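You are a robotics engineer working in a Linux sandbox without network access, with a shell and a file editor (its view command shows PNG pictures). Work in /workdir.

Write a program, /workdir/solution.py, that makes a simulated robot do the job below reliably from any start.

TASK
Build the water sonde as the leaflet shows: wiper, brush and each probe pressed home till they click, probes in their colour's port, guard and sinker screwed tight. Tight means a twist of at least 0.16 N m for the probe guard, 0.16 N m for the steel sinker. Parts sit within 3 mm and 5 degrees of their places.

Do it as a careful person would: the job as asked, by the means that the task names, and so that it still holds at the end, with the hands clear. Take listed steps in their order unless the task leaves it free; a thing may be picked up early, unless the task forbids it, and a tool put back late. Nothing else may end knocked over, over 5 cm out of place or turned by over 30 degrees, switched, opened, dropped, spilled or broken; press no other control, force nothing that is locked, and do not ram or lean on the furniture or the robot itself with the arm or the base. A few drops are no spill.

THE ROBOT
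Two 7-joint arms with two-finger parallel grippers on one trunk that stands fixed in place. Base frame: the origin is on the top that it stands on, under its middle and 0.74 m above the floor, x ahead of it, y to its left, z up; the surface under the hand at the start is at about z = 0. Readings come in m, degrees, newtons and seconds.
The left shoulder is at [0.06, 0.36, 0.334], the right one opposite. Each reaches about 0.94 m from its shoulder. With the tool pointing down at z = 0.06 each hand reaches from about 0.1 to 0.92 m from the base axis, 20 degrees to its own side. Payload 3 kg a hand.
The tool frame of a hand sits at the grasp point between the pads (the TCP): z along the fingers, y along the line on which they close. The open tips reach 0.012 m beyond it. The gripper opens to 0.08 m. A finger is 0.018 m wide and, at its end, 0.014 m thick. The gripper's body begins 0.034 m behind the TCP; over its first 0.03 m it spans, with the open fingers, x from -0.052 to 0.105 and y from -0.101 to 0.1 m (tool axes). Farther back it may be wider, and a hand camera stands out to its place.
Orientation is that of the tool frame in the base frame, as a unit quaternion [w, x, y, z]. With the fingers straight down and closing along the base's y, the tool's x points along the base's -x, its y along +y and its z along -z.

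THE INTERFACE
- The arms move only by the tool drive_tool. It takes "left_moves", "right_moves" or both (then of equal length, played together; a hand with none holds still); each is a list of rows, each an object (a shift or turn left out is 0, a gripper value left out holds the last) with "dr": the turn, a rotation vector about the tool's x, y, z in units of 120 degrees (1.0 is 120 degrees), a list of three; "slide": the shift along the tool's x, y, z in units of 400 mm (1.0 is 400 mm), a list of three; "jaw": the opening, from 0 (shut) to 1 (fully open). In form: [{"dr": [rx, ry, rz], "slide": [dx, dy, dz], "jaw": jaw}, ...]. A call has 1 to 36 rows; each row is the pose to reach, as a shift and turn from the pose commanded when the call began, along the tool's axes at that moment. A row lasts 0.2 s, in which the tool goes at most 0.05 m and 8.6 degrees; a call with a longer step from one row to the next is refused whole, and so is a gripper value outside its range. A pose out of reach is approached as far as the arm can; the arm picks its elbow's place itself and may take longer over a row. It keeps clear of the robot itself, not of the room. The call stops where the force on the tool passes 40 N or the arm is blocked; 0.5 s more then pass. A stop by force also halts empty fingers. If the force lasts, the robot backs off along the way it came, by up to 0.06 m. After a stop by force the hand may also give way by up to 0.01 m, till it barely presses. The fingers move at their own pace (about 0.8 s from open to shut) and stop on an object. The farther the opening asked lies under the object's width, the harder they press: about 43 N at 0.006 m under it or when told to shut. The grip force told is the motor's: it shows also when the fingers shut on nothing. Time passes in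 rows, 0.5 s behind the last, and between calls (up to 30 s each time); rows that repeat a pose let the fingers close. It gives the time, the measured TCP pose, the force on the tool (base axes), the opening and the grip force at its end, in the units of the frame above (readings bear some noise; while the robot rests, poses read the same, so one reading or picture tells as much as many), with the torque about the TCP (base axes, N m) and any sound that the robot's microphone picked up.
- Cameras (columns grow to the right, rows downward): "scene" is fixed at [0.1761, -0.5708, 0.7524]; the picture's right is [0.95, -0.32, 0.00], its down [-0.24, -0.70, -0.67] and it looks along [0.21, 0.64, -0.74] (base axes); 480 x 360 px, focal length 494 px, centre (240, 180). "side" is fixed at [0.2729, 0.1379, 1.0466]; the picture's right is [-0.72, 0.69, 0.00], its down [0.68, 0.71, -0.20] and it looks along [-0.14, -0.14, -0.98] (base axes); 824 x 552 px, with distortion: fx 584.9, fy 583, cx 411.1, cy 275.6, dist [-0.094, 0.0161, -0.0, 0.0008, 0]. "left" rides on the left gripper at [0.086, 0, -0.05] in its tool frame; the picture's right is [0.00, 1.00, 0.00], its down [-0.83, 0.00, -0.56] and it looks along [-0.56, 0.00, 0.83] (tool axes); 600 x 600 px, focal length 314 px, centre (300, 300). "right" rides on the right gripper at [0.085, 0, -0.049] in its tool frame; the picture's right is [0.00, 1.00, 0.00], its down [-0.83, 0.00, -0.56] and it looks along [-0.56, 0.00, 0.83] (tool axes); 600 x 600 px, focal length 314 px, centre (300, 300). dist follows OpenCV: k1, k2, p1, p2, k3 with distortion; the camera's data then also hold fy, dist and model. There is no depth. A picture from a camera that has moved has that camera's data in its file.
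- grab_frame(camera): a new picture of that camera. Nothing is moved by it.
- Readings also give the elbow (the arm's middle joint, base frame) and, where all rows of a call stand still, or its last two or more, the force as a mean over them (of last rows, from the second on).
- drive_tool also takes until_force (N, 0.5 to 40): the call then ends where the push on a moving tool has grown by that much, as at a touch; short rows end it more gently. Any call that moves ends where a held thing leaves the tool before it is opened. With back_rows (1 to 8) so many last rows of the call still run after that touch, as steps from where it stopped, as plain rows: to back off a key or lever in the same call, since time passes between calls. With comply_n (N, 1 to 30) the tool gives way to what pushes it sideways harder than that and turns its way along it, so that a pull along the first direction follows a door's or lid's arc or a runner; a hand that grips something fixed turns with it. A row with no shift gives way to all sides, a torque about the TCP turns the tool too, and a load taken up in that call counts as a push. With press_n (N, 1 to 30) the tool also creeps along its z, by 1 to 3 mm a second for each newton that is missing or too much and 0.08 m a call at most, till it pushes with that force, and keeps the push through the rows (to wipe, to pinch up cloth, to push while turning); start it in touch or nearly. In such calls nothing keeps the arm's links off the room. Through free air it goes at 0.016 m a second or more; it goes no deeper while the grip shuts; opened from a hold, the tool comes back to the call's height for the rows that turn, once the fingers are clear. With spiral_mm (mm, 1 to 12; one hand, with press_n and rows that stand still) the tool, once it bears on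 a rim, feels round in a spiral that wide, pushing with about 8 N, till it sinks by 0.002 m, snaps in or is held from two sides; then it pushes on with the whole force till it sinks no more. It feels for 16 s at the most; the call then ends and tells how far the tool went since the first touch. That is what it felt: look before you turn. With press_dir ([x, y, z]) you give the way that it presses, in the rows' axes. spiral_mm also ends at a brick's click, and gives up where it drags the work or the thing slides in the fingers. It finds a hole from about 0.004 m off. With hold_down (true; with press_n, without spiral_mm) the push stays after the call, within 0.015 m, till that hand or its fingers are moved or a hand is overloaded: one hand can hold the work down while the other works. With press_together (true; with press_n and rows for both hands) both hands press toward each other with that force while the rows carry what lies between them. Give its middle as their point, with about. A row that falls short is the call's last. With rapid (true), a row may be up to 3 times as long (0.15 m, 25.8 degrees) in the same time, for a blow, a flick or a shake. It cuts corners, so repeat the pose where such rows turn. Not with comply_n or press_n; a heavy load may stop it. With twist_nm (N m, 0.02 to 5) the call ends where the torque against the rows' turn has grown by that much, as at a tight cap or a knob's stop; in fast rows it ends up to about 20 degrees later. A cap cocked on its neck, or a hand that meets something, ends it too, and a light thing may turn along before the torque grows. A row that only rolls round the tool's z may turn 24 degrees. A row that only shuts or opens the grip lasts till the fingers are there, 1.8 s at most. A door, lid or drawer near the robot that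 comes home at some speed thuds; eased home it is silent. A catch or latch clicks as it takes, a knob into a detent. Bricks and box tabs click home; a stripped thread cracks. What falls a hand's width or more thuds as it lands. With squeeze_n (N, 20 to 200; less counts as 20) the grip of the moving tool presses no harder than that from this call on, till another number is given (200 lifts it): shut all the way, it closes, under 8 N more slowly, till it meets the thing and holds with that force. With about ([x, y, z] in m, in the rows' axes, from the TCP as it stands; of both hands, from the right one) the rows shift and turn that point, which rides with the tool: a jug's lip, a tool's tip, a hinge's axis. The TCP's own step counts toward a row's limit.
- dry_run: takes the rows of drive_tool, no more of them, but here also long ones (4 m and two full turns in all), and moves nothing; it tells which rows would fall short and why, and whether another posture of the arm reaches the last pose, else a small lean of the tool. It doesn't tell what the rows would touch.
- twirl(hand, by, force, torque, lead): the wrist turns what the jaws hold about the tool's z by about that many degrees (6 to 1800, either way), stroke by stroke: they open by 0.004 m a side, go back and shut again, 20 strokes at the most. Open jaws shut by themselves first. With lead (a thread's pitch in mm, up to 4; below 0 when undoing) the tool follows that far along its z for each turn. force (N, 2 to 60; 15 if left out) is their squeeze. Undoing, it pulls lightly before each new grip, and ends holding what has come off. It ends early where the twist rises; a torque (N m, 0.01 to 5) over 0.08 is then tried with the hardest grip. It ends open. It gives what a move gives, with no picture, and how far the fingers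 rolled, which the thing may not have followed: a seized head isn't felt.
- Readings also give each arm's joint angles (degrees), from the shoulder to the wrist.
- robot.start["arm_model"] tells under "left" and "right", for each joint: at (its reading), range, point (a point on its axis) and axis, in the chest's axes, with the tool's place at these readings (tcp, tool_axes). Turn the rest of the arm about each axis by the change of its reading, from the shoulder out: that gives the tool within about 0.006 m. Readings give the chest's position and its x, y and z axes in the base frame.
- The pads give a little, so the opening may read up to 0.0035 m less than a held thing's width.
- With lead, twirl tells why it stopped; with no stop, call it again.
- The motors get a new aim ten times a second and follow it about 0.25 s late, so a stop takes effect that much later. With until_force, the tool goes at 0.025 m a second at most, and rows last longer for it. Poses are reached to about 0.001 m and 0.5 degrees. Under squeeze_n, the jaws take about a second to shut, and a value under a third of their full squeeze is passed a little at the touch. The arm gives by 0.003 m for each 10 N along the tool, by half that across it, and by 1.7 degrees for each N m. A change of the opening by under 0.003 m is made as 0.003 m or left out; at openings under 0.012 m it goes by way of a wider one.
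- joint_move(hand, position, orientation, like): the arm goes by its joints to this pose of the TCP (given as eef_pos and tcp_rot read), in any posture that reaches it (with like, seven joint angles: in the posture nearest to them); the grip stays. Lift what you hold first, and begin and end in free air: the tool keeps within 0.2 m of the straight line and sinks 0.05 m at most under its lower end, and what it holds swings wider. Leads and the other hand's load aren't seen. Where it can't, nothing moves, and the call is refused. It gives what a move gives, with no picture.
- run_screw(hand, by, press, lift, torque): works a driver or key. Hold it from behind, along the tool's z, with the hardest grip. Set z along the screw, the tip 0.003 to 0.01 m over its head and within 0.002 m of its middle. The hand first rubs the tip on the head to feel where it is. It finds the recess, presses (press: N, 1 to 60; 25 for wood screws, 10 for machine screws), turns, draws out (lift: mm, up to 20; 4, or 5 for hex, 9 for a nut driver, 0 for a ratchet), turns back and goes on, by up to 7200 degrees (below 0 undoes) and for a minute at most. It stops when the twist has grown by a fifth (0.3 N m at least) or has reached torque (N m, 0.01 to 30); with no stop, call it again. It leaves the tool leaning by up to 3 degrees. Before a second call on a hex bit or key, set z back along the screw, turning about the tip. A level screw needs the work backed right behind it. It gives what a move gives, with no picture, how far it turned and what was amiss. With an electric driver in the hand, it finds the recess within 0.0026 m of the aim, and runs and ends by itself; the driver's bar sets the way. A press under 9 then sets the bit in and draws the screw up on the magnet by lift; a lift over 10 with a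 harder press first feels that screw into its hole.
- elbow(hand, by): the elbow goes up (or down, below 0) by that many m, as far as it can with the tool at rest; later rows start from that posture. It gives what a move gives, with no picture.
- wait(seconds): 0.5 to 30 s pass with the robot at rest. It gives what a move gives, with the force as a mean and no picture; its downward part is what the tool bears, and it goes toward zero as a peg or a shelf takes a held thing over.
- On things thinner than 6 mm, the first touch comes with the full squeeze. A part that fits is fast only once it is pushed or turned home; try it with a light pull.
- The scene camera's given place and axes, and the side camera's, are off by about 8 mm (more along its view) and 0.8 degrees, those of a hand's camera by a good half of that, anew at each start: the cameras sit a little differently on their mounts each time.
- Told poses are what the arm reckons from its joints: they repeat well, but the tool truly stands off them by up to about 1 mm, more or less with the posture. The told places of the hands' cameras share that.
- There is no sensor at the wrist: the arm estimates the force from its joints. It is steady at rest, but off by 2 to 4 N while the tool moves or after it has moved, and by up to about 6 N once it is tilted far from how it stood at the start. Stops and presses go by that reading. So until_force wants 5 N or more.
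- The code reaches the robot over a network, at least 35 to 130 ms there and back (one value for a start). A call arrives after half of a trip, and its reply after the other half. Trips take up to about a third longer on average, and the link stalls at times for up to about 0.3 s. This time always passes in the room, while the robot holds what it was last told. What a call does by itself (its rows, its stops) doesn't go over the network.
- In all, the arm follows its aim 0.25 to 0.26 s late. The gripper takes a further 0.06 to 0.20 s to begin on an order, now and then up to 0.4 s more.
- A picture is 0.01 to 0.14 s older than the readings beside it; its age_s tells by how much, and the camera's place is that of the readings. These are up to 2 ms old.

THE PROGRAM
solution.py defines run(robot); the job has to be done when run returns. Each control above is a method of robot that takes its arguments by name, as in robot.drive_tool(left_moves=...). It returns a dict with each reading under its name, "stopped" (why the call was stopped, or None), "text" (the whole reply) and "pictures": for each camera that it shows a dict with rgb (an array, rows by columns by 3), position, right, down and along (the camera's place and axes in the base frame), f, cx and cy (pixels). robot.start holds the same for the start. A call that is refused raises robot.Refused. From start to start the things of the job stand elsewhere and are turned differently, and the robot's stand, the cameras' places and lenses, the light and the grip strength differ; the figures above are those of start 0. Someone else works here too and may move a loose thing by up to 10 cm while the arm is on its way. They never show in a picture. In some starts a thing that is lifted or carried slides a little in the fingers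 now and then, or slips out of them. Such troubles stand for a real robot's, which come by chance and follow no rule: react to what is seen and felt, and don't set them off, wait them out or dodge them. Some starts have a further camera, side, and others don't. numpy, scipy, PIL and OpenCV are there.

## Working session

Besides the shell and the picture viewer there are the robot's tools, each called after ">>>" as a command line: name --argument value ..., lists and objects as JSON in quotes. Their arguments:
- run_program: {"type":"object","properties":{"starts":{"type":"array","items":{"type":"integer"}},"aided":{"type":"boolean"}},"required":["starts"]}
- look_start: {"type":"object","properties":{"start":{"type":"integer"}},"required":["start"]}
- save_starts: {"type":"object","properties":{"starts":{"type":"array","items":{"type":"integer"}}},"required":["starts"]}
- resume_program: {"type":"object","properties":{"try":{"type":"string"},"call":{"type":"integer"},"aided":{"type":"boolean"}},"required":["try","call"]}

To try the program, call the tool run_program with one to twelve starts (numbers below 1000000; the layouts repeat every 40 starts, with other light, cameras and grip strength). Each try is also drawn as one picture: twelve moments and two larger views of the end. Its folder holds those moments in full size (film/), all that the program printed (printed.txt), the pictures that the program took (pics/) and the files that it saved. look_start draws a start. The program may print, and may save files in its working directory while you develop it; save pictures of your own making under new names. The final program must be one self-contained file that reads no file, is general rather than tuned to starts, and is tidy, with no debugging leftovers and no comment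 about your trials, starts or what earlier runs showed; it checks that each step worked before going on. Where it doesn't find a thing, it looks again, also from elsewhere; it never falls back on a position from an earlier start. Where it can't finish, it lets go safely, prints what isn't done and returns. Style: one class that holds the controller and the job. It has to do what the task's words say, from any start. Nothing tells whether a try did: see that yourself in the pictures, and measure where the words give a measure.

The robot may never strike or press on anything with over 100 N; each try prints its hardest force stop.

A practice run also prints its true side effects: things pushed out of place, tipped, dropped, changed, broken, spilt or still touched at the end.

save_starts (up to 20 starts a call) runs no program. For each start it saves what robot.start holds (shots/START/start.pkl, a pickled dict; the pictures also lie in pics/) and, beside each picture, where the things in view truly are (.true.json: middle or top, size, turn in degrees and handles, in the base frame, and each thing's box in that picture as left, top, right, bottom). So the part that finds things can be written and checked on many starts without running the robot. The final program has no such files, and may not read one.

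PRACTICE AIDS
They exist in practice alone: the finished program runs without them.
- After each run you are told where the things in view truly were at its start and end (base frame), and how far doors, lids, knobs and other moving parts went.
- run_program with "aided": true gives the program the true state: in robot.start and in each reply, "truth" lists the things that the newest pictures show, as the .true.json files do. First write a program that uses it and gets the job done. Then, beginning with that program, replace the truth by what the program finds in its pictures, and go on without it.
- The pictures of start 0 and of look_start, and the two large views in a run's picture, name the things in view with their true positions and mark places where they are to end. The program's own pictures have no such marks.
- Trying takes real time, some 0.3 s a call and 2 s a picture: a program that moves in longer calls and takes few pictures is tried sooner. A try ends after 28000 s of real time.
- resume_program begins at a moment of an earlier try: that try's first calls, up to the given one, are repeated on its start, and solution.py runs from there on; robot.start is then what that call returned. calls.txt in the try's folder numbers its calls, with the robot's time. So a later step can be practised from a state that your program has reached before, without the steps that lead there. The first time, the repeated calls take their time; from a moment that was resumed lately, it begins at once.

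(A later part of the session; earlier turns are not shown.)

```bash
cd /workdir; ls; wc -l src/*.py; cat mk.sh; ls runs | tail -30
```

```text
dev
mk.sh
mont.py
pics
rs.sh
runs
shots
solution.py
src
start0
tab.py
  237 src/head.py
  702 src/job.py
  275 src/move.py
  350 src/see.py
 1564 total
#!/bin/bash
# mk.sh [dev [extra python line]]
cd /workdir
cat src/head.py src/move.py src/see.py src/job.py > solution.py
if [ "$1" = dev ]; then cat dev/harness.py >> solution.py; echo "$2" >> solution.py; fi
python -c "import solution" && wc -l solution.py; rm -rf __pycache__
062_start384
062_start389
062_start397
062_start399
062_start403
063_start383
064_start404
064_start405
064_start406
064_start407
064_start408
064_start409
064_start410
064_start411
064_start412
064_start413
064_start414
064_start415
065_start406
065_start413
066_start406
067_start406
068_start406
069_start406
070_start404
070_start405
070_start407
070_start409
070_start410
070_start415
```

```bash
cd /workdir; cat src/head.py src/move.py
```

```text
"""Builds the water sonde: wiper, five probes, brush, guard and sinker, in the leaflet's order.

The hand cameras find every thing by matching a model of it, and calibrate themselves on the
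sonde's port rings. Each part is looked at again just before it is taken and while it is held,
is seated by touch, and is checked by its click, its height or its twist.
Poses are 4x4 matrices in the base frame; lengths are in metres and angles in degrees.
"""

import itertools
from contextlib import suppress
from operator import itemgetter
from types import SimpleNamespace as Record

import cv2
import numpy as np
from numpy.linalg import inv, norm
from scipy.optimize import least_squares, linear_sum_assignment, minimize
from scipy.spatial.transform import Rotation, Slerp

X, Y, Z = range(3)
first = itemgetter(0)


def shift(x=0.0, y=0.0, z=0.0):
    pose = np.eye(4)
    pose[:3, 3] = x, y, z
    return pose


def turn(axis, degrees):
    """The rotation about X, Y or Z; an array of angles gives an array of rotations."""
    angle = np.radians(degrees)
    i, j = (axis + 1) % 3, (axis + 2) % 3
    pose = np.zeros(np.shape(angle) + (4, 4)) + np.eye(4)
    pose[..., i, i] = pose[..., j, j] = np.cos(angle)
    pose[..., j, i], pose[..., i, j] = np.sin(angle), -np.sin(angle)
    return pose


def motion(vector):
    """The pose made of a shift and a rotation vector in radians."""
    pose = shift(*vector[:3])
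    pose[:3, :3] = cv2.Rodrigues(np.array(vector[3:], float))[0]
    return pose


def spin_of(pose):
    return Rotation.from_matrix(pose[:3, :3]).as_rotvec(degrees=True)


def place(pose, points):
    return np.asarray(points) @ pose[:3, :3].T + pose[:3, 3]


def bearing(vector):
    return np.degrees(np.arctan2(vector[1], vector[0]))


def wrap(degrees, middle=0.0):
    return (degrees - middle + 180) % 360 - 180 + middle


def pointing(position, yaw, tilt=0.0):
    """A tool pose with the fingers down, tipped by tilt away from the hand's camera."""
    return shift(*position) @ turn(Z, yaw) @ turn(Y, 180 - tilt)


def apart(pose, other):
    """How far one pose is from another, as a length and an angle."""
    change = inv(pose) @ other
    return norm(change[:3, 3]), norm(spin_of(change))


def piece(bottom, top, radius, weight=0.0, half=None, at=(0, 0)):
    """An upright prism with rounded corners. Its weight tells how it looks: above 0 it shows
    the thing's cue, below 0 it does not, 0 leaves that open, and None is never drawn."""
    half = np.array(half or (radius, radius))
    angles = np.radians(np.arange(7.5, 360, 15))
    around = np.c_[np.cos(angles), np.sin(angles)]
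    rim = np.sign(around) * (half - radius) + radius * around + at
    corners = np.vstack([np.c_[rim, np.full(len(rim), z)] for z in (bottom, top)])
    return Record(bottom=bottom, top=top, radius=radius, half=half, at=at, weight=weight, corners=corners)


def box_skin(low, high, spacing=0.014):
    """Points spread over the faces of a box."""
    axes = map(np.linspace, low, high, (np.subtract(high, low) / spacing).astype(int) + 2)
    points = np.array(list(itertools.product(*axes)))
    return points[(np.isclose(points, low) | np.isclose(points, high)).any(axis=1)]


def finger_skin(outline):
    """Points spread over a stretch of a finger that has this outline in the tool's y and z."""
    edges = np.linspace(outline, np.roll(outline, 1, axis=0), 4, endpoint=False).reshape(-1, 2)
    return np.array([(x, y, z) for x in (-0.009, 0, 0.009) for y, z in edges])


def corners_of(pieces):
    return np.vstack([p.corners for p in pieces])


def resting(pieces, attitude):
    """The pose of a thing that lies on the top in this attitude, with its middle over the origin."""
    middle, corners = place(attitude, (0, 0, pieces[-1].top / 2)), place(attitude, corners_of(pieces))
    return shift(*-middle[:2], -corners[:, Z].min()) @ attitude


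def slant(tool):
    """How far a tool is from pointing straight down."""
    return np.degrees(np.arccos(np.clip(-tool[Z, Z], -1, 1)))


# The robot. The left arm is the mirror image of the right one; each forearm bulges to one side at the wrist.
SHOULDERS = {"left": np.array([0.06, 0.36, 0.334]), "right": np.array([0.06, -0.36, 0.334])}
MIRROR = {"left": np.array([-1, 1, -1, 1, -1, 1, -1]), "right": np.ones(7)}
UPPER_ARM, FOREARM, WRIST = np.array([[0.0825, 0, 0.316], [-0.0825, 0, 0.384], [-0.088, 0, 0.207]])
LIMITS = np.array([[-164, 164], [-99, 99], [-164, 164], [6, 174], [-164, 164], [-33, 179], [-209, 119]])
BULGE = {"left": -0.078, "right": 0.078}
PARKED = np.array([35, -40, -57, 115, -33, 88, 0])
STROKE = {"left": (95, -190), "right": (-190, 95)}
FULL_OPENING, HIGH = 0.08, 0.45
FINGER = [finger_skin([(0, 0.012), (0.015, 0.012), (0.015, -0.006), (0, -0.006)]),
          finger_skin([(0.008, -0.006), (0.016, -0.006), (0.027, -0.022), (0.013, -0.022)]),
          finger_skin([(0.013, -0.022), (0.027, -0.022), (0.027, -0.036), (0.006, -0.036), (0.006, -0.029)])]
PALM = box_skin((-1, -0.101, -0.11), (1, 0.101, -0.034), (0.5, 0.01, 0.01))
PALM[:, X] *= 0.011 - 0.2 * PALM[:, Z]
PALM = np.vstack([PALM, box_skin((-0.053, -0.018, -0.096), (-0.032, 0.018, -0.049)),
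                  box_skin((0.075, -0.022, -0.095), (0.106, 0.022, -0.046)),
                  box_skin((0.035, -0.01, -0.105), (0.07, 0.01, -0.075)),
                  box_skin((-0.036, -0.088, -0.15), (0.036, 0.088, -0.11), 0.03),
                  box_skin((-0.042, -0.042, -0.28), (0.042, 0.042, -0.15), 0.04)])
FIXTURES = [(shift(), [piece(0, 0.05, 0.048), piece(0.04, 0.1, 0.005, half=(0.07, 0.028)),
                       piece(0, 1.2, 0.01, half=(0.035, 0.025))])]
FIXTURES += [(shift(*shoulder[:2]), [piece(0, 0.42, 0.075), piece(0, 0.02, 0.02, half=(0.09, 0.095), at=(-0.06, 0))])
             for shoulder in SHOULDERS.values()]
BERTH = [piece(0, 0.42, 0.08), piece(0, 0.16, 0.095), piece(0, 0.04, 0.04, half=(0.11, 0.115), at=(-0.06, 0))]
KEEP_OUT = {hand: FIXTURES[:1] + [(shift(*shoulder[:2]), BERTH) for shoulder in SHOULDERS.values()]
            + [(shift(*SHOULDERS[idle][:2]) @ turn(Z, PARKED[0] * MIRROR[idle][0]),
                [piece(0, 0.5, 0.085, half=(0.085, 0.155))])]
            for hand, idle in itertools.permutations(SHOULDERS)}

# The job. A part's origin is the middle of its foot, and z is up once it is built in.
HUES = {"red": (2, 0.3), "yellow": (42, 0.25), "green": (133, 0.12), "blue": (224, 0.3), "purple": (272, 0.12),
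        "orange": (18, 0.35)}
COLOURS = ("red", "yellow", "green", "blue", "purple")
PLATE, COLLAR, HEAD, PORT_CIRCLE, RACK_FOOT, RACK_TOP, THREAD_TURNS = 0.006, 0.035, 0.105, 0.029, 0.010, 0.022, 3
RACK_CELLS = np.array([(x, y, RACK_FOOT) for x in (-0.05, 0, 0.05) for y in (-0.025, 0.025)])
UPRIGHT = np.eye(4)


def grip(height, width, spins=range(0, 360, 15), cost=0.0, aside=(0, 0), slack=0.016, rough=False, skew=0):
    """A place to hold a part, on its axis or aside of it, and the turns of the fingers that suit it.
    A rough grip only serves to move the part to a better place. With a skew, the fingers close at that angle
    to the square way, and so turn a lying part into line; from 90 on they take it by its two ends."""
    return Record(point=np.array([*aside, height]), width=width, opening=min(width + slack, FULL_OPENING),
                  spins=spins, cost=cost, rough=rough, skew=skew)


def rod_grips(width, heights):
    """Rough grips, square and skewed, on a rod that lies close to other things."""
    return [grip(height, width, cost=2, rough=True) for height in heights] + [
        grip(height, width, (0, 180), 2 + abs(skew) / 15, slack=slack, rough=True, skew=skew)
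        for height in heights for angle, slack in ((25, 0.02), (45, 0.035)) for skew in (angle, -angle)]


def part(cue, pieces, attitudes, grips, home, entry, lead=0.0, symmetry=0, stand=0.0):
    """attitudes: the ways it can lie, first on its side; home: height of its foot when built in; entry: how
    far above that it meets its seat; lead: its thread's pitch; symmetry: 0 if it is round."""
    rests = [shift(z=stand)] + [resting(pieces, attitude) for attitude in attitudes]
    return Record(cue=cue, pieces=pieces, rests=rests, grips=grips, home=home, entry=entry,
                  lead=lead, symmetry=symmetry)


PARTS = {"wiper": part(
    "edges", [piece(0, 0.012, 0.004), piece(0.012, 0.074, 0.0075, 1), piece(0.074, 0.084, 0.003, 0.01)],
    [turn(Y, 90)], [grip(0.062, 0.015), grip(0.070, 0.015, cost=1)] + rod_grips(0.015, (0.026, 0.043, 0.06)),
    0.093, 0.012, stand=RACK_FOOT)}
PARTS.update({f"{colour} probe": part(
    colour, [piece(0, 0.012, 0.004, -1), piece(0.012, 0.020, 0.007, -1), piece(0.020, 0.064, 0.007, 1),
             piece(0.064, 0.071, 0.007, -1), piece(0.071, 0.074, 0.0055, -1)],
    [turn(Y, 90)], [grip(0.056, 0.014), grip(0.066, 0.014, cost=1)]
    + rod_grips(0.014, (0.024, 0.04, 0.058))
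    + [grip(0.037, 0.074, (0, 180), 5 + 200 * abs(y), (0, y), rough=True, skew=skew)
       for y in (0, 0.006, -0.006, 0.009, -0.009) for skew in (90, -90)],
    0.093, 0.012, stand=RACK_FOOT)
    for colour in COLOURS})
RACKED = tuple(PARTS)
SLEEVES = {name: ((0.012, 0.0075), (0.074, 0.003)) if name == "wiper" else ((0.02, 0.007), (0.064, 0.007))
           for name in RACKED}
PARTS["brush"] = part(
    "orange", [piece(0, 0.006, 0.001, -1, (0.011, 0.004), (x, 0)) for x in (-0.022, 0.022)]
    + [piece(0.006, 0.015, 0.001, 1, (0.034, 0.006)), piece(0.001, 0.0155, 0.007, 1)],
    [turn(X, 90), turn(X, 180)],
    [grip(0.0145, 0.014, (0, 180)), grip(0.0145, 0.068, (90, 270), 2), grip(0.008, 0.068, (90, 270), 2, rough=True)]
    + [grip(height, 0.013, (0, 180), 3 + abs(skew) / 20, (x, 0), 0.016 + abs(skew) / 1100, True, skew)
       for height in (0.0145, 0.006) for x in (-0.022, 0, 0.022) for skew in (0, 25, -25, 45, -45, 60, -60)],
    0.168, 0.009, symmetry=180)
BRISTLES = np.array([(side * x, 0, 0.002) for side in (1, -1) for x in (0.016, 0.021, 0.026)])
PARTS["guard"] = part(
    "dark", [piece(0, 0.020, 0.0425, 0.7), piece(0.020, 0.095, 0.0425, 0.25), piece(0.095, 0.101, 0.0425, 1),
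             piece(0.101, 0.119, 0.016, 2), piece(0.119, 0.131, 0.004)],
    [turn(Y, 90), turn(Y, 143)],
    [grip(0.118, 0.0315)], 0.0955, 0.0095, lead=0.0015)
RIM_GRIPS = [grip(0.004, 0.004, (0, 180), 0, (0, y), 0.022, True) for y in (-0.04, 0.04)]
BAR = np.array([(0.04, y, z) for y in (-0.005, 0, 0.005) for z in np.linspace(0.025, 0.09, 12)])
PARTS["sinker"] = part(
    "edges", [piece(0, 0.02, 0.021, 1), piece(0, 0, 0.021, 1), piece(0.02, 0.02, 0.021, 1),
              piece(0.022, 0.022, 0.019, 1)],
    [turn(Y, 90), turn(Y, 180)],
    [grip(0.016, 0.042), grip(0.022, 0.042, cost=1.5), grip(0.007, 0.042, rough=True)]
    + [grip(0.011, 0.022, (0, 180), angle / 40 + 100 * abs(y), (-0.008, y), slack, True, skew)
       for y in (0, 0.009, -0.009) for angle, slack in ((90, 0.016), (115, 0.026)) for skew in (angle, -angle)],
    0.214, 0.0125, lead=0.00125)
DELIVERED = {"guard": 1, "brush": 0, "sinker": 0}

MODELS = dict(PARTS)
MODELS.update({f"{colour} ring": Record(
    cue=colour, pieces=[piece(0, 0.0001, 0.008, 1), piece(0.0001, 0.0002, 0.005, -1)],
    rests=[shift(z=HEAD)], symmetry=0) for colour in COLOURS})
MODELS["sonde"] = Record(pieces=[piece(0, PLATE, 0.001, half=(0.06, 0.07)), piece(PLATE, COLLAR, 0.05),
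                                 piece(PLATE, COLLAR, 0.002, None, (0.012, 0.018), (0.057, -0.007)),
                                 piece(COLLAR, HEAD, 0.039)])
MODELS["rack"] = Record(pieces=[piece(0, RACK_TOP, 0.001, half=(0.075, 0.05))])
MODELS["leaflet"] = Record(
    cue="cream", pieces=[piece(0, 0.305, 0.001, 1, (0.002, 0.21))], rests=[turn(Y, 30)], symmetry=360)
MODELS["easel"] = Record(pieces=[piece(0, 0.05 * k, 0.001, None, (0.195 - 0.029 * k, 0.21)) for k in range(1, 6)])
MODELS["next job"] = Record(pieces=[piece(0, 0.11, 0.001, None, (0.12, 0.35), (0.04, 0.76))] + [
    piece(0, 0.055 * k, 0.001, None, (0.228 - 0.03 * k, 0.3), (0.41, 0.82)) for k in range(1, 6)])

SURVEY = {"left": (0.22, 0.0), "right": (-0.5, -0.26, -0.02)}
CALIBRATION = ((0, 0.25, 0.0), (80, 0.17, 0.01), (0, 0.17, -0.02), (-85, 0.24, 0.03), (-170, 0.18, 0.0))
TAPS = [(0, 0)] + [(way * 0.001 * along, 0.0017 * across) for along, across in (
    (2, 0), (1, 1), (1, -1), (4, 0), (3, 1), (3, -1), (6, 0), (5, 1), (5, -1)) for way in (-1, 1)]
TILTS = [sign * tilt for tilt in (12, 25, 35, 45, 55, 67, 80, 92, 110, 130, 140, 152, 165) for sign in (1, -1)] + [0]
SKIM = 0.0015
TIGHT, PROOF_ANGLE = 0.16, 40
HOVER, ATTEMPTS, WORKSPACE, SEEN, EASY, WORST = 0.05, 10, 0.48, 0.2, 9, 18


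class SondeBuilder:
    """Drives one arm at a time, with the other one parked, and builds the sonde with it."""

    def __init__(self, robot):
        self.robot, self.reply = robot, robot.start
        self.troubles = (RuntimeError, ValueError, cv2.error, robot.Refused)
        self.hand = self.held = None
        self.clicked, self.bumps, self.setbacks = False, 0, 0
        self.things, self.built, self.waiting, self.lost = {}, [], [], set()
        self.seats, self.ports, self.casts, self.failures, self.refused, self.cage_grips = {}, {}, {}, [], [], []
        self.rests = {name: [model.rests[DELIVERED.get(name, 0)]] for name, model in PARTS.items()}
        self.corrections = {hand: np.eye(4) for hand in SHOULDERS}
        self.mounts = {hand: inv(self.tool(hand)) @ self.told_camera(robot.start["pictures"][hand])
                       for hand in SHOULDERS}

    def read(self, name, hand=None):
        return np.array(self.reply[f"{hand or self.hand}_{name}"])

    def tool(self, hand=None):
        pose = shift(*self.read("eef_pos", hand))
        pose[:3, :3] = Rotation.from_quat(np.roll(self.read("tcp_rot", hand), -1)).as_matrix()
        return pose

    # ---------------------------------------------------------------- the arm and its room

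    @staticmethod
    def links(hand, joints):
        """The poses of the elbow, the wrist and the tool for one set of joint readings or many."""
        q = (joints * MIRROR[hand]).T
        elbow = shift(*SHOULDERS[hand]) @ turn(Z, q[0]) @ turn(Y, q[1]) @ turn(Z, q[2]) @ shift(*UPPER_ARM)
        wrist = elbow @ turn(Y, q[3]) @ shift(*FOREARM) @ turn(Z, q[4])
        return elbow, wrist, wrist @ turn(Y, q[5]) @ shift(*WRIST) @ turn(Z, q[6])

    @staticmethod
    def postures(hand, tool):
        """The joint readings that put the tool at this pose, for every few degrees of the last joint."""
        q7 = np.arange(*LIMITS[6], 3.0) * MIRROR[hand][6]
        wrist = tool @ turn(Z, -q7) @ shift(*-WRIST)
        reach = np.einsum("nji,nj->in", wrist[:, :3, :3], wrist[:, :3, 3] - SHOULDERS[hand])
        upper, fore, found = norm(UPPER_ARM), norm(FOREARM), []
        with np.errstate(invalid="ignore"):
            bend = np.arccos((norm(reach, axis=0) ** 2 - upper ** 2 - fore ** 2) / (2 * upper * fore))
            q4 = np.degrees(bend) + bearing(UPPER_ARM[[Z, X]]) - bearing(FOREARM[[Z, X]])
            chord = (turn(Y, -q4)[:, :3, :3] @ UPPER_ARM + FOREARM).T
            swing = np.degrees(np.arccos(chord[Z] / np.hypot(reach[X], reach[Z])))
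            for side, lean in itertools.product((1, -1), repeat=2):
                q6 = side * swing - bearing(reach[[Z, X]])
                q5 = bearing(chord) - bearing(np.einsum("nij,jn->in", turn(Y, q6)[:, :3, :3], reach))
                arm = wrist @ turn(Y, -q6) @ turn(Z, -q5) @ turn(Y, -q4)
                q2 = lean * np.degrees(np.arccos(arm[:, Z, Z]))
                q1, q3 = bearing(lean * arm[:, :2, Z].T), bearing((-lean * arm[:, Z, X], lean * arm[:, Z, Y]))
                found.append(np.column_stack([q1, q2, q3, q4, q5, q6, q7]))
            joints = wrap(np.vstack(found) * MIRROR[hand], LIMITS.mean(axis=1))
            return joints[((joints > LIMITS[:, 0] + 3) & (joints < LIMITS[:, 1] - 3)).all(axis=1)]

    def wrist_room(self, hand, joints, fixtures=()):
        """How far the bulky wrist is from things and from the top, in each of these postures."""
        _, wrist, tool = self.links(hand, np.atleast_2d(joints))
        humps = np.vstack([wrist, wrist @ shift(y=BULGE[hand]), tool @ shift(z=-0.16), tool @ shift(z=-0.25)])[:, :3, 3]
        return np.minimum(self.distance(humps, fixtures=fixtures), humps[:, Z]).reshape(4, -1).min(axis=0) - 0.052

    def strain(self, hand, joints):
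        """How awkward postures are: near limits, twisted, with a low elbow, or near things or the other arm."""
        margins = np.minimum(joints - LIMITS[:, 0], LIMITS[:, 1] - joints)
        elbow, wrist, _ = np.array(self.links(hand, joints))[..., :3, 3]
        gap = self.wrist_room(hand, joints, FIXTURES)
        room = self.distance(np.linspace(elbow, wrist, 5).reshape(-1, 3), fixtures=KEEP_OUT[hand])
        room = np.minimum(room.reshape(5, -1).min(axis=0), wrist[:, Z])
        berth = norm(np.maximum(wrist - SHOULDERS[hand] * (1, -1, 1), (-1, -1, 0)), axis=1)
        return ((np.maximum(20 - margins, 0) ** 2).sum(axis=1) / 100 + (np.maximum(0.09 - room, 0) / 0.015) ** 2
                + (joints[:, 0] / 150) ** 2 + (joints[:, 2] / 70) ** 2 + (joints[:, 4] / 80) ** 4
                + (np.maximum(20 - joints[:, 5], 0) / 10) ** 2 + 3 * (0.66 - elbow[:, Z])
                + (np.maximum(0.255 - berth, 0) / 0.02) ** 2 + (np.maximum(0.025 - gap, 0) / 0.005) ** 2)

    def posture(self, hand, tool):
        """The easiest way to hold the tool at this pose, as (strain, joint readings).
        The arm picks its elbow's place itself, so the postures round that one must keep off things as well."""
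        joints = self.postures(hand, tool)
        if not len(joints):
            return np.inf, None
        strains = self.strain(hand, joints)
        best = joints[strains.argmin()]
        gap = self.wrist_room(hand, joints[norm(joints - best, axis=1) < 45]).min()
        return strains.min() + (max(0.012 - gap, 0) / 0.005) ** 2, best

    def posture_near(self, tool, joints):
        found = self.postures(self.hand, tool)
        if not len(found):
            raise RuntimeError("a pose is out of reach")
        return found[norm(found - joints, axis=1).argmin()]

    @staticmethod
    def fingers(gap):
        return [(points + [0, gap / 2, 0]) * [1, side, 1] for points in FINGER for side in (1, -1)]

    def body(self, gap):
        """Points on the hand and on what it holds, in the tool's frame."""
        load = [place(inv(self.held.pose), corners_of(PARTS[self.held.name].pieces))] if self.held else []
        return np.vstack([PALM] + self.fingers(gap) + load)

    @staticmethod
    def distance_to(solids, points):
        """For each point, the distance to the nearest of the (pose, pieces); 0.2 at most."""
        nearest = np.full(len(points), 0.2)
        for pose, pieces in solids:
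            local = place(inv(pose), points)
            near = np.abs(local[:, :2]).max(axis=1) < 0.15 + max((p.half + np.abs(p.at)).max() for p in pieces)
            x, y, z = local[near].T
            for p in pieces:
                dx, dy = np.abs([x - p.at[X], y - p.at[Y]]) - p.half[:, None] + p.radius
                side = np.hypot(np.maximum(dx, 0), np.maximum(dy, 0)) - p.radius
                end = np.maximum(p.bottom - z, z - p.top)
                nearest[near] = np.minimum(nearest[near], np.hypot(np.maximum(side, 0), np.maximum(end, 0)))
        return nearest

    def distance(self, points, skip=(), fixtures=FIXTURES):
        things = [(pose, MODELS[name].pieces) for name, pose in self.things.items() if name not in skip]
        return self.distance_to(things + list(fixtures), points)

    # ---------------------------------------------------------------- moving

    def moves(self, changes, opening=None):
        """The working hand's rows for changes that are each a shift and a rotation vector in the tool's axes."""
        rows = [{"slide": [float(v) / 0.4 for v in row[:3]], "dr": [float(v) / 120 for v in row[3:]]}
                for row in changes]
        if opening is not None:
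            rows[0]["jaw"] = float(min(opening / FULL_OPENING, 1))
        return {f"{self.hand}_moves": rows}

    def drive(self, changes, opening=None, **options):
        """Plays rows and returns why the robot stopped, if it did."""
        self.reply = self.robot.drive_tool(**self.moves(changes, opening), **options)
        self.clicked |= any(sound in str(self.reply.get("heard")) for sound in ("snap", "click"))
        if self.held and opening is None and not self.holds(self.held.grip):
            raise RuntimeError("it slipped out of the fingers")
        return self.reply["stopped"]

    def holds(self, hold):
        gap = self.read("finger_gap")
        return gap > 0.001 and abs(gap - hold.width) < 0.0045

    def set_jaws(self, opening):
        self.drive(np.zeros((1, 6)), opening)

    def change_to(self, pose):
        change = inv(self.tool()) @ pose
        return np.r_[change[:3, 3], spin_of(change)]

    def follow(self, *legs, opening=None):
        """Moves through free air along lists of poses, with a short rest at the end of each."""
        path, last = [], self.tool()
        for leg in legs:
            poses = np.array([last, *leg])
            steps = [max(np.divide(apart(a, b), (0.044, 7.5))) + 1e-6 for a, b in zip(poses, poses[1:])]
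            marks = np.r_[0, np.cumsum(steps)]
            stops = np.linspace(0, marks[-1], int(marks[-1]) + 2)[1:]
            rows = np.tile(np.eye(4), (len(stops), 1, 1))
            rows[:, :3, :3] = Slerp(marks, Rotation.from_matrix(poses[:, :3, :3]))(stops).as_matrix()
            rows[:, :3, 3] = np.column_stack([np.interp(stops, marks, poses[:, axis, 3]) for axis in range(3)])
            path += [*rows] + [poses[-1]] * int(len(rows) > 1 and leg is not legs[-1])
            last = poses[-1]
        for start in range(0, len(path), 22):
            changes = [self.change_to(pose) for pose in path[start:start + 22]]
            if norm(changes[0][:3]) > 0.0495 or norm(changes[0][3:]) > 8.5:
                return False
            stopped = self.drive(changes, opening)
            if stopped:
                self.bumps += 1
                raise RuntimeError(stopped)
        return max(np.divide(apart(self.tool(), last), (0.004, 2))) < 1

    def rise(self, height):
        if self.tool()[Z, 3] < height - 0.005:
            self.follow([shift(z=height - self.tool()[Z, 3]) @ self.tool()])

    def perch(self, tool):
        """The pose nearest to this one that is high above everything and well clear of the robot."""
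        shoulder, wrist = SHOULDERS[self.hand][:2], place(tool, (0, 0, -0.15))[:2]
        span = norm(wrist - shoulder)
        x, y = shoulder + (wrist - shoulder) * np.clip(span, 0.36, 0.48) / span
        return shift(max(x, 0.25) - wrist[X], y - wrist[Y], HIGH - tool[Z, 3]) @ tool

    def swing(self, joints):
        """Moves by the joints, high above everything."""
        self.follow([shift(z=max(HIGH - 0.08 - self.tool()[Z, 3], 0)) @ self.tool(), self.perch(self.tool())])
        tool = self.links(self.hand, joints)[2]
        rotation = np.roll(Rotation.from_matrix(tool[:3, :3]).as_quat(), 1)
        self.reply = self.robot.joint_move(hand=self.hand, position=tool[:3, 3].tolist(),
                                           orientation=rotation.tolist(), like=np.float64(joints).tolist())

    def relax(self):
        """Brings the elbow back up when it has drifted into an awkward posture."""
        now = self.read("joint angles")
        strain, joints = self.posture(self.hand, self.tool())
        if self.strain(self.hand, now[None])[0] > strain + 0.8:
            rise = np.diff(self.links(self.hand, np.array([now, joints]))[0][:, Z, 3])[0]
            if rise > 0.005:
                self.reply = self.robot.elbow(hand=self.hand, by=float(rise))

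    def use(self, hand):
        """Makes this the working hand and parks the other one."""
        if hand != self.hand:
            self.hand = next(other for other in SHOULDERS if other != hand)
            self.swing(PARKED)
            self.hand = hand

    def route(self, target, joints, opening):
        """Poses from over the tool to over the target as the joints would go, but high enough to clear everything."""
        across = self.links(self.hand, np.linspace(self.read("joint angles"), joints, 24))[2]
        across[0], across[-1] = self.tool(), target
        body = self.body(max(self.read("finger_gap"), opening or 0, 0.03))
        across[:, Z, 3] += [max(0.04 - place(pose, body)[:, Z].min(), 0) for pose in across]
        for height in np.arange(across[:, Z, 3].min(), 0.7, 0.02):
            across[:, Z, 3] = np.maximum(across[:, Z, 3], height)
            points = np.vstack([place(pose, body) for pose in across])
            if min(points[:, Z].min() - 0.02, self.distance(points, fixtures=()).min()) > 0.016:
                break
        return across

    def can_follow(self, poses):
        changes = np.array([self.change_to(pose) for pose in poses])
        for last, spin in zip(changes[:, 3:], changes[1:, 3:]):
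            if norm(spin - last) > 180:
                spin -= 360 * spin / norm(spin)
        return "fall short" not in self.robot.dry_run(**self.moves(changes))["text"]

    def travel(self, target, opening=None, depth=0.0):
        """Goes over everything to the target, in a posture from which the tool can sink by depth.
        The fingers take their new opening once they are up and clear."""
        lowest = shift(z=-depth) @ target
        joints = self.posture(self.hand, lowest)[1]
        if joints is not None:
            self.relax()
            twisted = np.abs(joints - self.read("joint angles"))[[2, 4]].max() > 50
            for by_joints in (twisted, not twisted):
                with suppress(self.robot.Refused):
                    if by_joints:
                        self.swing(self.posture_near(self.perch(target), joints))
                    way = self.route(target, self.posture_near(target, joints), opening)
                    if not self.can_follow([*way, target, lowest]):
                        continue
                    self.rise(way[0, Z, 3])
                    if self.follow(way[1:], [target], opening=opening):
                        if self.wrist_room(self.hand, self.posture_near(lowest, self.read("joint angles"))) > 0.008:
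                            return
        self.failures.append((self.hand, lowest))
        raise RuntimeError("a pose is out of reach")

    def reach(self, target, force=7):
        """Moves slowly straight to the target or until something is touched, and tells whether it was."""
        change = self.change_to(target)
        count = min(int(max(norm(change[:3]) / 0.004, norm(change[3:]) / 4)) + 1, 36)
        touched = self.drive(np.linspace(0, change, count + 1)[1:], until_force=force)
        if "out of reach" in self.reply["text"]:
            raise RuntimeError("a pose is out of reach")
        return bool(touched)

    def lower(self, depth, force=7):
        return self.reach(shift(z=-depth) @ self.tool(), force)

    def press(self, force, rows, **options):
        """Pushes down with this force. The arm gives outward under a load, so it aims a little inward."""
        inward = (SHOULDERS[self.hand] - self.tool()[:3, 3])[:2]
        way = np.r_[0.13 * inward / norm(inward), -1] @ self.tool()[:3, :3]
        self.drive(np.zeros((rows, 6)), press_n=force, press_dir=(way / norm(way)).tolist(), **options)

    def roll(self, degrees, lead=0.0):
        """Turns the tool about its z. Along a thread it follows the lead and ends where the twist rises.
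        Returns how far it went and whether it was stopped."""
        rows = np.linspace(0, [0, 0, lead * degrees / 360, 0, 0, degrees], int(abs(degrees) / 23) + 2)[1:]
        before = self.tool()
        stopped = self.drive(rows, twist_nm=2.5 * TIGHT) if lead else self.drive(rows)
        return wrap(bearing((inv(before) @ self.tool())[:2, X]), degrees / 2), stopped
```

```bash
cd /workdir; cat src/see.py
```

```text
    # ---------------------------------------------------------------- seeing

    def look(self):
        """Takes a picture with the working hand's camera."""
        picture = self.robot.grab_frame(camera=self.hand)["pictures"][self.hand]
        return self.make_view(picture, self.hand, self.tool(), self.read("finger_gap"))

    @staticmethod
    def told_camera(picture):
        pose = shift(*picture["position"])
        axes = np.column_stack([picture["right"], picture["down"], picture["along"]])
        pose[:3, :3] = Rotation.from_matrix(axes).as_matrix()
        return pose

    def make_view(self, picture, hand, tool, gap):
        """A picture without colour cast, with the fingers masked and the table's brightness mapped."""
        view = Record(hand=hand, tool=tool, f=picture["f"], centre=np.array([picture["cx"], picture["cy"]]) - 0.5,
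                      cues={})
        rgb = cv2.GaussianBlur(picture["rgb"].astype(np.float32), (0, 0), 0.7) + 2
        hidden = np.zeros(rgb.shape[:2], np.uint8)
        palm = np.array([(x, y, -0.0325) for x in (-0.032, 0.032) for y in (-0.101, 0.101)])
        for points in self.fingers(gap) + [palm]:
            outline = self.project(view, place(view.tool, points))
            cv2.fillConvexPoly(hidden, cv2.convexHull(outline.round().astype(np.int32)), 1)
        margin = 5 if hand in self.seats else 25
        view.clear = cv2.dilate(hidden, np.ones((margin, margin), np.uint8)) == 0

        grey = rgb.mean(axis=2)
        plain = view.clear & (np.abs(grey - cv2.blur(grey, (9, 9))) < 0.04 * grey)
        plain &= (grey > 0.6 * np.median(grey[plain])) & (rgb.max(axis=2) < 250)
        cast = self.casts.setdefault(hand, np.median(rgb[plain] / grey[plain, None], axis=0))
        view.rgb = rgb / cast
        view.grey = view.rgb.mean(axis=2)
        share = plain.astype(np.float32)
        view.light = ((cv2.blur(share * view.grey, (151, 151)) + 0.02 * np.median(view.grey[plain]))
                      / (cv2.blur(share, (151, 151)) + 0.02))
        return view

    def camera(self, view):
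        """The camera's pose is reckoned from the tool's, so that the arm's own errors cancel when it reaches."""
        return view.tool @ self.mounts[view.hand] @ self.corrections[view.hand]

    def project(self, view, points):
        local = place(inv(self.camera(view)), points)
        return local[..., :2] / np.maximum(local[..., 2:], 0.005) * view.f + view.centre

    @staticmethod
    def sample(image, pixels):
        return cv2.remap(image, pixels.astype(np.float32), None, cv2.INTER_LINEAR)

    @staticmethod
    def cue(view, name):
        """Where the view shows a colour: 1 for yes, -1 for no and 0 behind the fingers.
        The cue 'edges' is the gradient of the log brightness instead."""
        if name not in view.cues:
            red, green, blue = cv2.split(view.rgb)
            if name == "edges":
                level = cv2.GaussianBlur(np.log(view.grey + 0.1 * view.light), (0, 0), 0.8)
                view.cues[name] = np.dstack(np.gradient(level)[::-1]) * view.clear[..., None]
                return view.cues[name]
            if name == "dark":
                value = (0.45 - view.grey / view.light) / 0.12
            elif name == "cream":
                warmth = cv2.blur((red - blue) / (red + blue), (3, 3))
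                value = np.minimum((warmth - 0.022) / 0.012, (view.grey / view.light - 0.6) / 0.1)
                value = cv2.morphologyEx(value, cv2.MORPH_CLOSE, np.ones((5, 5), np.uint8))
            else:
                hue, saturation = HUES[name]
                chroma = (red - (green + blue) / 2 + 0.866j * (green - blue)) * np.exp(-1j * np.radians(hue))
                strength = (chroma.real - 2 * np.abs(chroma.imag)).astype(np.float32)
                peak = cv2.dilate(strength, np.ones((5, 5), np.uint8))
                value = 4 * strength / np.maximum(peak, saturation * view.grey + 0.06 * view.light) - 2
            view.cues[name] = (np.clip(value, -1, 1) * view.clear).astype(np.float32)
        return view.cues[name]

    def outlines(self, view, model, pose, above=-1.0):
        """The pieces of a model that reach above a height, as (weight, polygon in the picture), from far to near.
        A flat piece is a face, which shows from its own end only."""
        height = place(inv(pose), self.camera(view)[:3, 3])[Z]
        drawn = [p for p in model.pieces
                 if p.weight is not None and (p.top > p.bottom or (height > p.top) == (p.top > 0))]
        drawn.sort(key=lambda p: -abs(height - (p.bottom + p.top) / 2))
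        corners = place(pose, np.reshape([p.corners for p in drawn], (len(drawn), 48, 3)))
        return [(p.weight, cv2.convexHull(pixels)[:, 0]) for p, pixels, top in
                zip(drawn, self.project(view, corners).astype(np.float32), corners[..., Z].max(axis=1)) if top > above]

    def edge_fit(self, view, outline):
        """How well the view's edges run along an outline, from -1 to 1."""
        loop = np.vstack([outline, outline[:1]])
        along = np.r_[0, np.cumsum(norm(np.diff(loop, axis=0), axis=1))]
        stops = np.linspace(0, along[-1], 48, endpoint=False)
        points = np.column_stack([np.interp(stops, along, side) for side in loop.T])
        tangent = np.roll(points, -1, axis=0) - np.roll(points, 1, axis=0)
        tangent /= norm(tangent, axis=1, keepdims=True) + 1e-9
        slope = self.sample(self.cue(view, "edges"), points[None])[0]
        across = np.abs(slope[:, 0] * tangent[:, 1] - slope[:, 1] * tangent[:, 0])
        lengthwise = np.abs((slope * tangent).sum(axis=1))
        return np.mean((across - lengthwise) / (across + lengthwise + 0.03))

    def edge_matcher(self, view, model):
        """A function that rates how well the view's edges run along the model's outline at a pose."""
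        return lambda pose: np.mean([self.edge_fit(view, outline)
                                     for weight, outline in self.outlines(view, model, pose) if weight > 0])

    @staticmethod
    def cue_of(name, pose):
        """What a thing is known by. The wiper stands in the dark rack, but may lie on the light top."""
        return "dark" if name == "wiper" and pose[Z, Z] < 0.9 else MODELS[name].cue

    def area_matcher(self, view, name, pose, reach):
        """A function that rates how well the model covers its colour at poses within reach of this one.
        A dark thing is also rated by the sharpness of its silhouette, which its shadow lacks."""
        model, eye, middle = MODELS[name], self.camera(view)[:3, 3], self.middle(name, pose)
        pixels = np.vstack([outline for _, outline in self.outlines(view, model, pose)]).clip(-100, 700)
        band = 2 + 0.08 * np.ptp(pixels, axis=0).min()
        border = band + reach * view.f / norm(middle - eye)
        corner = pixels.min(axis=0) - border
        extent = pixels.max(axis=0) + border - corner
        scale = min(4, 220 / extent.max())
        size = tuple(int(side) + 1 for side in extent * scale)

        def polygon(outline):
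            return np.round((outline - corner) * scale * 16).astype(np.int32)

        def cut_out(cue):
            window = cv2.warpAffine(self.cue(view, cue), np.c_[scale * np.eye(2), -scale * corner], size)
            for other, where in self.things.items():
                if other != name and norm((self.middle(other) - eye)[:2]) < norm((middle - eye)[:2]):
                    for _, outline in self.outlines(view, MODELS[other], where, middle[Z] + 0.002):
                        cv2.fillConvexPoly(window, polygon(outline), 0, shift=4)
            return window

        colour, outflow = cut_out(self.cue_of(name, pose)), None
        shown = np.maximum(colour, 0)
        if self.cue_of(name, pose) == "dark":
            slopes = cut_out("edges")
            slopes /= norm(slopes, axis=2, keepdims=True) + 0.06
            outflow = np.gradient(slopes[..., 0], axis=1) + np.gradient(slopes[..., 1], axis=0)

        def match(moved):
            canvas = np.zeros(colour.shape, np.float32)
            polygons = [(weight, polygon(outline)) for weight, outline in self.outlines(view, model, moved)]
            cv2.polylines(canvas, [points for _, points in polygons], True, -1, int(2 * band * scale) + 1, shift=4)
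            for weight, points in polygons:
                cv2.fillConvexPoly(canvas, points, weight, shift=4)
            inside, outside = np.maximum(canvas, 0), np.maximum(-canvas, 0)
            inside, outside = inside / (inside.sum() + 1), outside / (outside.sum() + 1)
            area = min(np.vdot(inside - outside, colour) / 2, 4 * np.vdot(inside, shown))
            if outflow is None:
                return area
            girth = cv2.arcLength(cv2.convexHull(np.vstack([points for _, points in polygons])), True) / 16
            return 0.3 * area + 0.7 * outflow[canvas >= 0.1].sum() / girth

        return match

    def rater(self, name, pose, views, reach):
        """A function that rates from 0 to 1 how well poses near this one fit the views that show it."""
        model, matchers, shown = MODELS[name], [], 0
        corners = place(pose, [p.corners for p in model.pieces if p.weight and p.weight > 0])
        for view in views:
            share = self.sample(view.clear.astype(np.float32), self.project(view, corners)).mean()
            if share > 0.1:
                shown += share
                matchers.append(self.edge_matcher(view, model) if self.cue_of(name, pose) == "edges"
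                                else self.area_matcher(view, name, pose, reach))
        return lambda moved: sum(match(moved) for match in matchers) / max(shown, min(len(views), 1.5))

    def middle(self, name, pose=None):
        return place(self.things[name] if pose is None else pose, (0, 0, MODELS[name].pieces[-1].top / 2))

    def rate(self, name, pose, views):
        return self.rater(name, pose, views, 0)(pose)

    def fit(self, name, pose, views, reach, pivot=None, freedoms=None, stiffness=0.0):
        """Refines a pose against the views and returns (rating, pose). The pose moves by the listed
        freedoms (three shifts, three turns) of the pivot frame; by default it slides on the table."""
        model = MODELS[name]
        corners = corners_of(model.pieces)
        if pivot is None:
            pivot = shift(*place(pose, corners).mean(axis=0))
            freedoms = [0, 1] if abs(pose[Z, Z]) > 0.99 and not model.symmetry else [0, 1, 5]
        units = np.where(np.array(freedoms) < 3, 1, 2 / np.ptp(corners, axis=0).max())
        rate, local = self.rater(name, pose, views, 2 * reach), inv(pivot) @ pose

        def moved(values):
            vector = np.zeros(6)
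            vector[freedoms] = values * units
            return pivot @ motion(vector) @ local

        def loss(values):
            return stiffness * (values @ values) - rate(moved(values))

        count = len(freedoms)
        steps = np.linspace(-reach, reach, 9 if model.cue == "edges" else 3)
        values = min((np.r_[a, b, np.zeros(count - 2)] for a in steps for b in steps), key=loss)
        for size in (steps[1] - steps[0]) * np.array([0.5, 0.15]):
            simplex = values + np.vstack([np.zeros(count), size * np.eye(count)])
            result = minimize(loss, values, method="Nelder-Mead", options=dict(
                initial_simplex=simplex, xatol=size / 20, fatol=1, maxfev=50 * count))
            values = result.x
        return -result.fun, moved(values)

    @staticmethod
    def grid(centre, radius, step, height):
        offsets = np.arange(-radius, radius + step / 2, step)
        x, y = np.meshgrid(centre[X] + offsets, centre[Y] + offsets)
        return np.dstack([x, y, np.full_like(x, height)])

    @staticmethod
    def peaks(evidence, points, spacing, count):
        """The grid points of the highest local maxima."""
        kernel = np.ones((2 * int(spacing) + 3,) * 2, np.uint8)
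        tops = (evidence >= cv2.dilate(evidence, kernel)) & (evidence > np.median(evidence) + 1e-3)
        return points[tops][np.argsort(-evidence[tops])[:count]]

    def roundness(self, view, points, radius):
        """How well the view shows a circle round each point of a level grid; the radius is in grid steps."""
        level = self.sample(np.log(view.grey + 0.1 * view.light), self.project(view, points))
        slope, total = np.nan_to_num(np.dstack(np.gradient(level)[::-1])), 0
        for angle in np.radians(np.arange(0, 360, 20)):
            ray = np.array([np.cos(angle), np.sin(angle)], np.float32)
            across, lengthwise = np.abs(slope @ ray), np.abs(slope @ (ray[::-1] * np.float32([-1, 1])))
            total += cv2.warpAffine((across - lengthwise) / (across + lengthwise + 0.03),
                                    np.c_[np.eye(2), -ray * radius], level.shape)
        return total

    def seeds(self, name, rest, views, centre, radius):
        """The centre, and places near it where the views agree that such a thing might lie."""
        cue, pieces = self.cue_of(name, rest), [p for p in MODELS[name].pieces if p.weight and p.weight > 0]
        corners = place(rest, corners_of(pieces))
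        size, circular = np.sort(np.ptp(corners, axis=0))[1], cue == "edges" and abs(rest[Z, Z]) > 0.9
        step, height = (0.0015, corners[:, Z].max()) if circular else (max(0.002, size / 20), corners[:, Z].mean())
        points = self.grid(centre, radius, step, height)
        if corners[:, Z].max() < 0.02:
            points[..., Z] += self.ground(points.reshape(-1, 3)).reshape(points.shape[:2])
        if circular:
            face = pieces[-1 if rest[Z, Z] > 0 else 0]
            evidence = sum(self.roundness(view, points, face.radius / step) for view in views)
        else:
            maps = [self.cue(view, cue) for view in views]
            if cue == "edges":
                maps = [np.tanh(20 * norm(slopes, axis=2)) for slopes in maps]
            evidence = np.mean([np.maximum(self.sample(image, self.project(view, points)), 0)
                                for view, image in zip(views, maps)], axis=0) ** 2
        evidence[norm(points[..., :2] - centre[:2], axis=2) > radius] = 0
        evidence[evidence > 0] *= self.is_free(name, points[evidence > 0])
        if not circular:
            evidence = cv2.GaussianBlur(evidence, (0, 0), size / step / 3)
        seeds = [*self.peaks(evidence, points, size / step / 2, 6), points[len(points) // 2, len(points) // 2]]
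        return [shift(*seed - (0, 0, height)) for seed in seeds]

    def ground(self, points):
        """The height of the top, the rack or the sonde under each point."""
        return np.max([level * (self.distance(points * (1, 1, 0) + (0, 0, level - 0.001), PARTS, ()) <= 0)
                       for level in (PLATE, RACK_TOP, COLLAR, HEAD)], axis=0)

    def is_free(self, name, points, hollow=()):
        """Which points are where a thing of this name can be: not inside another, and among the robot's
        grey parts only if it is known by more than its edges."""
        behind = 0.03 if MODELS[name].cue == "edges" else -0.1
        return (self.distance(points, (name, "rack", *hollow)) > 0) & (points[:, X] > behind) | name.endswith("ring")

    def plausible(self, name, pose):
        """From 1 for a pose in the open down to 0 for one that is sunk into the top or other things.
        The easel is open at its sides."""
        corners = place(pose, corners_of(MODELS[name].pieces))
        core = 0.8 * corners + 0.2 * corners.mean(axis=0)
        return np.mean(self.is_free(name, core, ["easel"]) & (core[:, Z] > -0.001)) ** 4

    def ends(self, name, pose, views):
        """For a lying thing, the best place along its axis as it is, and the best one end for end."""
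        length = MODELS[name].pieces[-1].top
        rate = self.rater(name, pose, views, length / 2)
        return [max((pose @ shift(z=along) @ way for along in np.linspace(-0.35, 0.35, 29) * length), key=rate)
                for way in (UPRIGHT, shift(z=length) @ turn(X, 180))]

    def find(self, name, views, centre, radius, rests=None):
        """The best (rating, pose) for a thing that rests within radius of the centre."""
        model, found = MODELS[name], [(0.0, None)]
        size = np.sort(np.ptp(corners_of(model.pieces), axis=0))
        reach = min(size[1] / 3, 0.012)
        for rest in rests or model.rests:
            yaws = range(0, model.symmetry if abs(rest[Z, Z]) > 0.99 else 360, 20) or [0]
            count = 3 if size[1] > 0.05 else 7 if self.cue_of(name, rest) == "edges" and len(yaws) > 1 else 1
            steps = (np.arange(count) - count // 2) * size[1] / (2 * count - 1)
            guesses = []
            for seed in self.seeds(name, rest, views, np.asarray(centre), radius):
                rate = self.rater(name, seed @ rest, views, size[2] / 2)
                for yaw in yaws:
                    poses = [shift(x, y) @ seed @ turn(Z, yaw) @ rest for x in steps for y in steps]
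                    guesses.append(max(((rate(pose), pose) for pose in poses), key=first))
            fits = [self.fit(name, guess, views, reach) for _, guess in sorted(guesses, key=first)[-5:]]
            if fits and abs(rest[Z, Z]) < 0.9:
                ends = self.ends(name, max(fits, key=first)[1], views)
                fits += [self.fit(name, guess, views, reach / 3) for guess in ends]
            found += [(rating * self.plausible(name, pose), pose) for rating, pose in fits]
        return max(found, key=first)

    def marks(self, name, pose, views):
        """How well the views show what tells a part's ends apart: bristles, a hole, or its small pieces."""
        if name == "brush":
            return 0.15 * np.mean([self.sample(np.maximum(self.cue(view, "dark"), self.cue(view, "orange").clip(max=0)),
                                               self.project(view, place(pose, [BRISTLES]))) for view in views])
        if name == "sinker":
            hole = place(pose, self.grid((0, 0), 0.004, 0.002, 0))
            return 0.3 * sum(self.sample(self.cue(view, "dark"), self.project(view, hole)).max() for view in views
                             if place(inv(pose), self.camera(view)[:3, 3])[Z] < -0.05) / len(views)
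        return np.mean([self.edge_fit(view, outline) for view in views
                        for weight, outline in self.outlines(view, PARTS[name], pose) if weight < 0.1])

    def rod_ends(self, name, view, pose):
        """For the two ends of a held rod's sleeve: the height, and how far along the pose's x it shows, or None."""
        image = -1.7 * np.log(view.grey / view.light + 0.05) if name == "wiper" else self.cue(view, PARTS[name].cue)
        shifts, steps = np.arange(-0.014, 0.014, 0.00025), np.linspace(-0.002, 0.002, 8)
        front = np.sign(place(inv(pose), self.camera(view)[:3, 3])[X])
        for inward, (height, radius) in zip((1, -1), SLEEVES[name]):
            points = np.stack(np.broadcast_arrays(shifts[:, None] + front * radius, 0, height + steps), axis=-1)
            contrast = self.sample(image, self.project(view, place(pose, points))) @ np.sign(inward * steps) / 8
            yield height, shifts[contrast.argmax()] if contrast.max() > 0.6 else None

    def cage_roll(self, pose, views):
        """The angle about the guard's axis at which its first bar lies: there the six bars look darkest."""
        bars = np.array([place(frame, BAR) for frame in pose @ turn(Z, np.arange(360))])
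        brightness = sum(self.sample(view.grey / view.light, self.project(view, bars)).mean(axis=1) for view in views)
        return brightness.reshape(6, 60).sum(axis=0).argmin()

    def find_fallen(self, name, views, guess):
        """The best (rating, pose) for a part near a guessed pose that may lie or lean in any way.
        A pose that the fingers or the part's seat have not borne out before is less likely."""
        model = PARTS[name]
        half = shift(z=model.pieces[-1].top / 2)

        def refit(pose, reach):
            rating, pose = self.fit(name, pose, views, reach, pose @ half, list(range(6 if model.symmetry else 5)))
            corners = place(pose, corners_of(model.pieces))
            supported = min(corners[:, Z].min(), self.distance(corners, (name,)).min()) < 0.006
            return rating * self.plausible(name, pose) * supported, pose

        rested = [self.find(name, views, self.middle(name, guess), 0.04, [rest]) for rest in model.rests]
        rested = [fit for fit in rested + [self.fit(name, guess, views, 0.005)] if fit[0] > 0]
        if not rested:
            return 0.0, None
        best = max((refit(pose, 0.01) for _, pose in rested), key=first)[1]
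        leaning = [refit(pose, 0.003) for pose in self.ends(name, best, views)]
        fits = [(rating + 0.04, pose) for rating, pose in rested] + leaning
        scores = [rating + self.marks(name, pose, views) - 0.12 * sum(
            old[:3, Z] @ pose[:3, Z] > 0.7 and apart(old, pose)[0] < radius for old, radius in self.refused)
            for rating, pose in fits]
        return fits[np.argmax(scores)]
```

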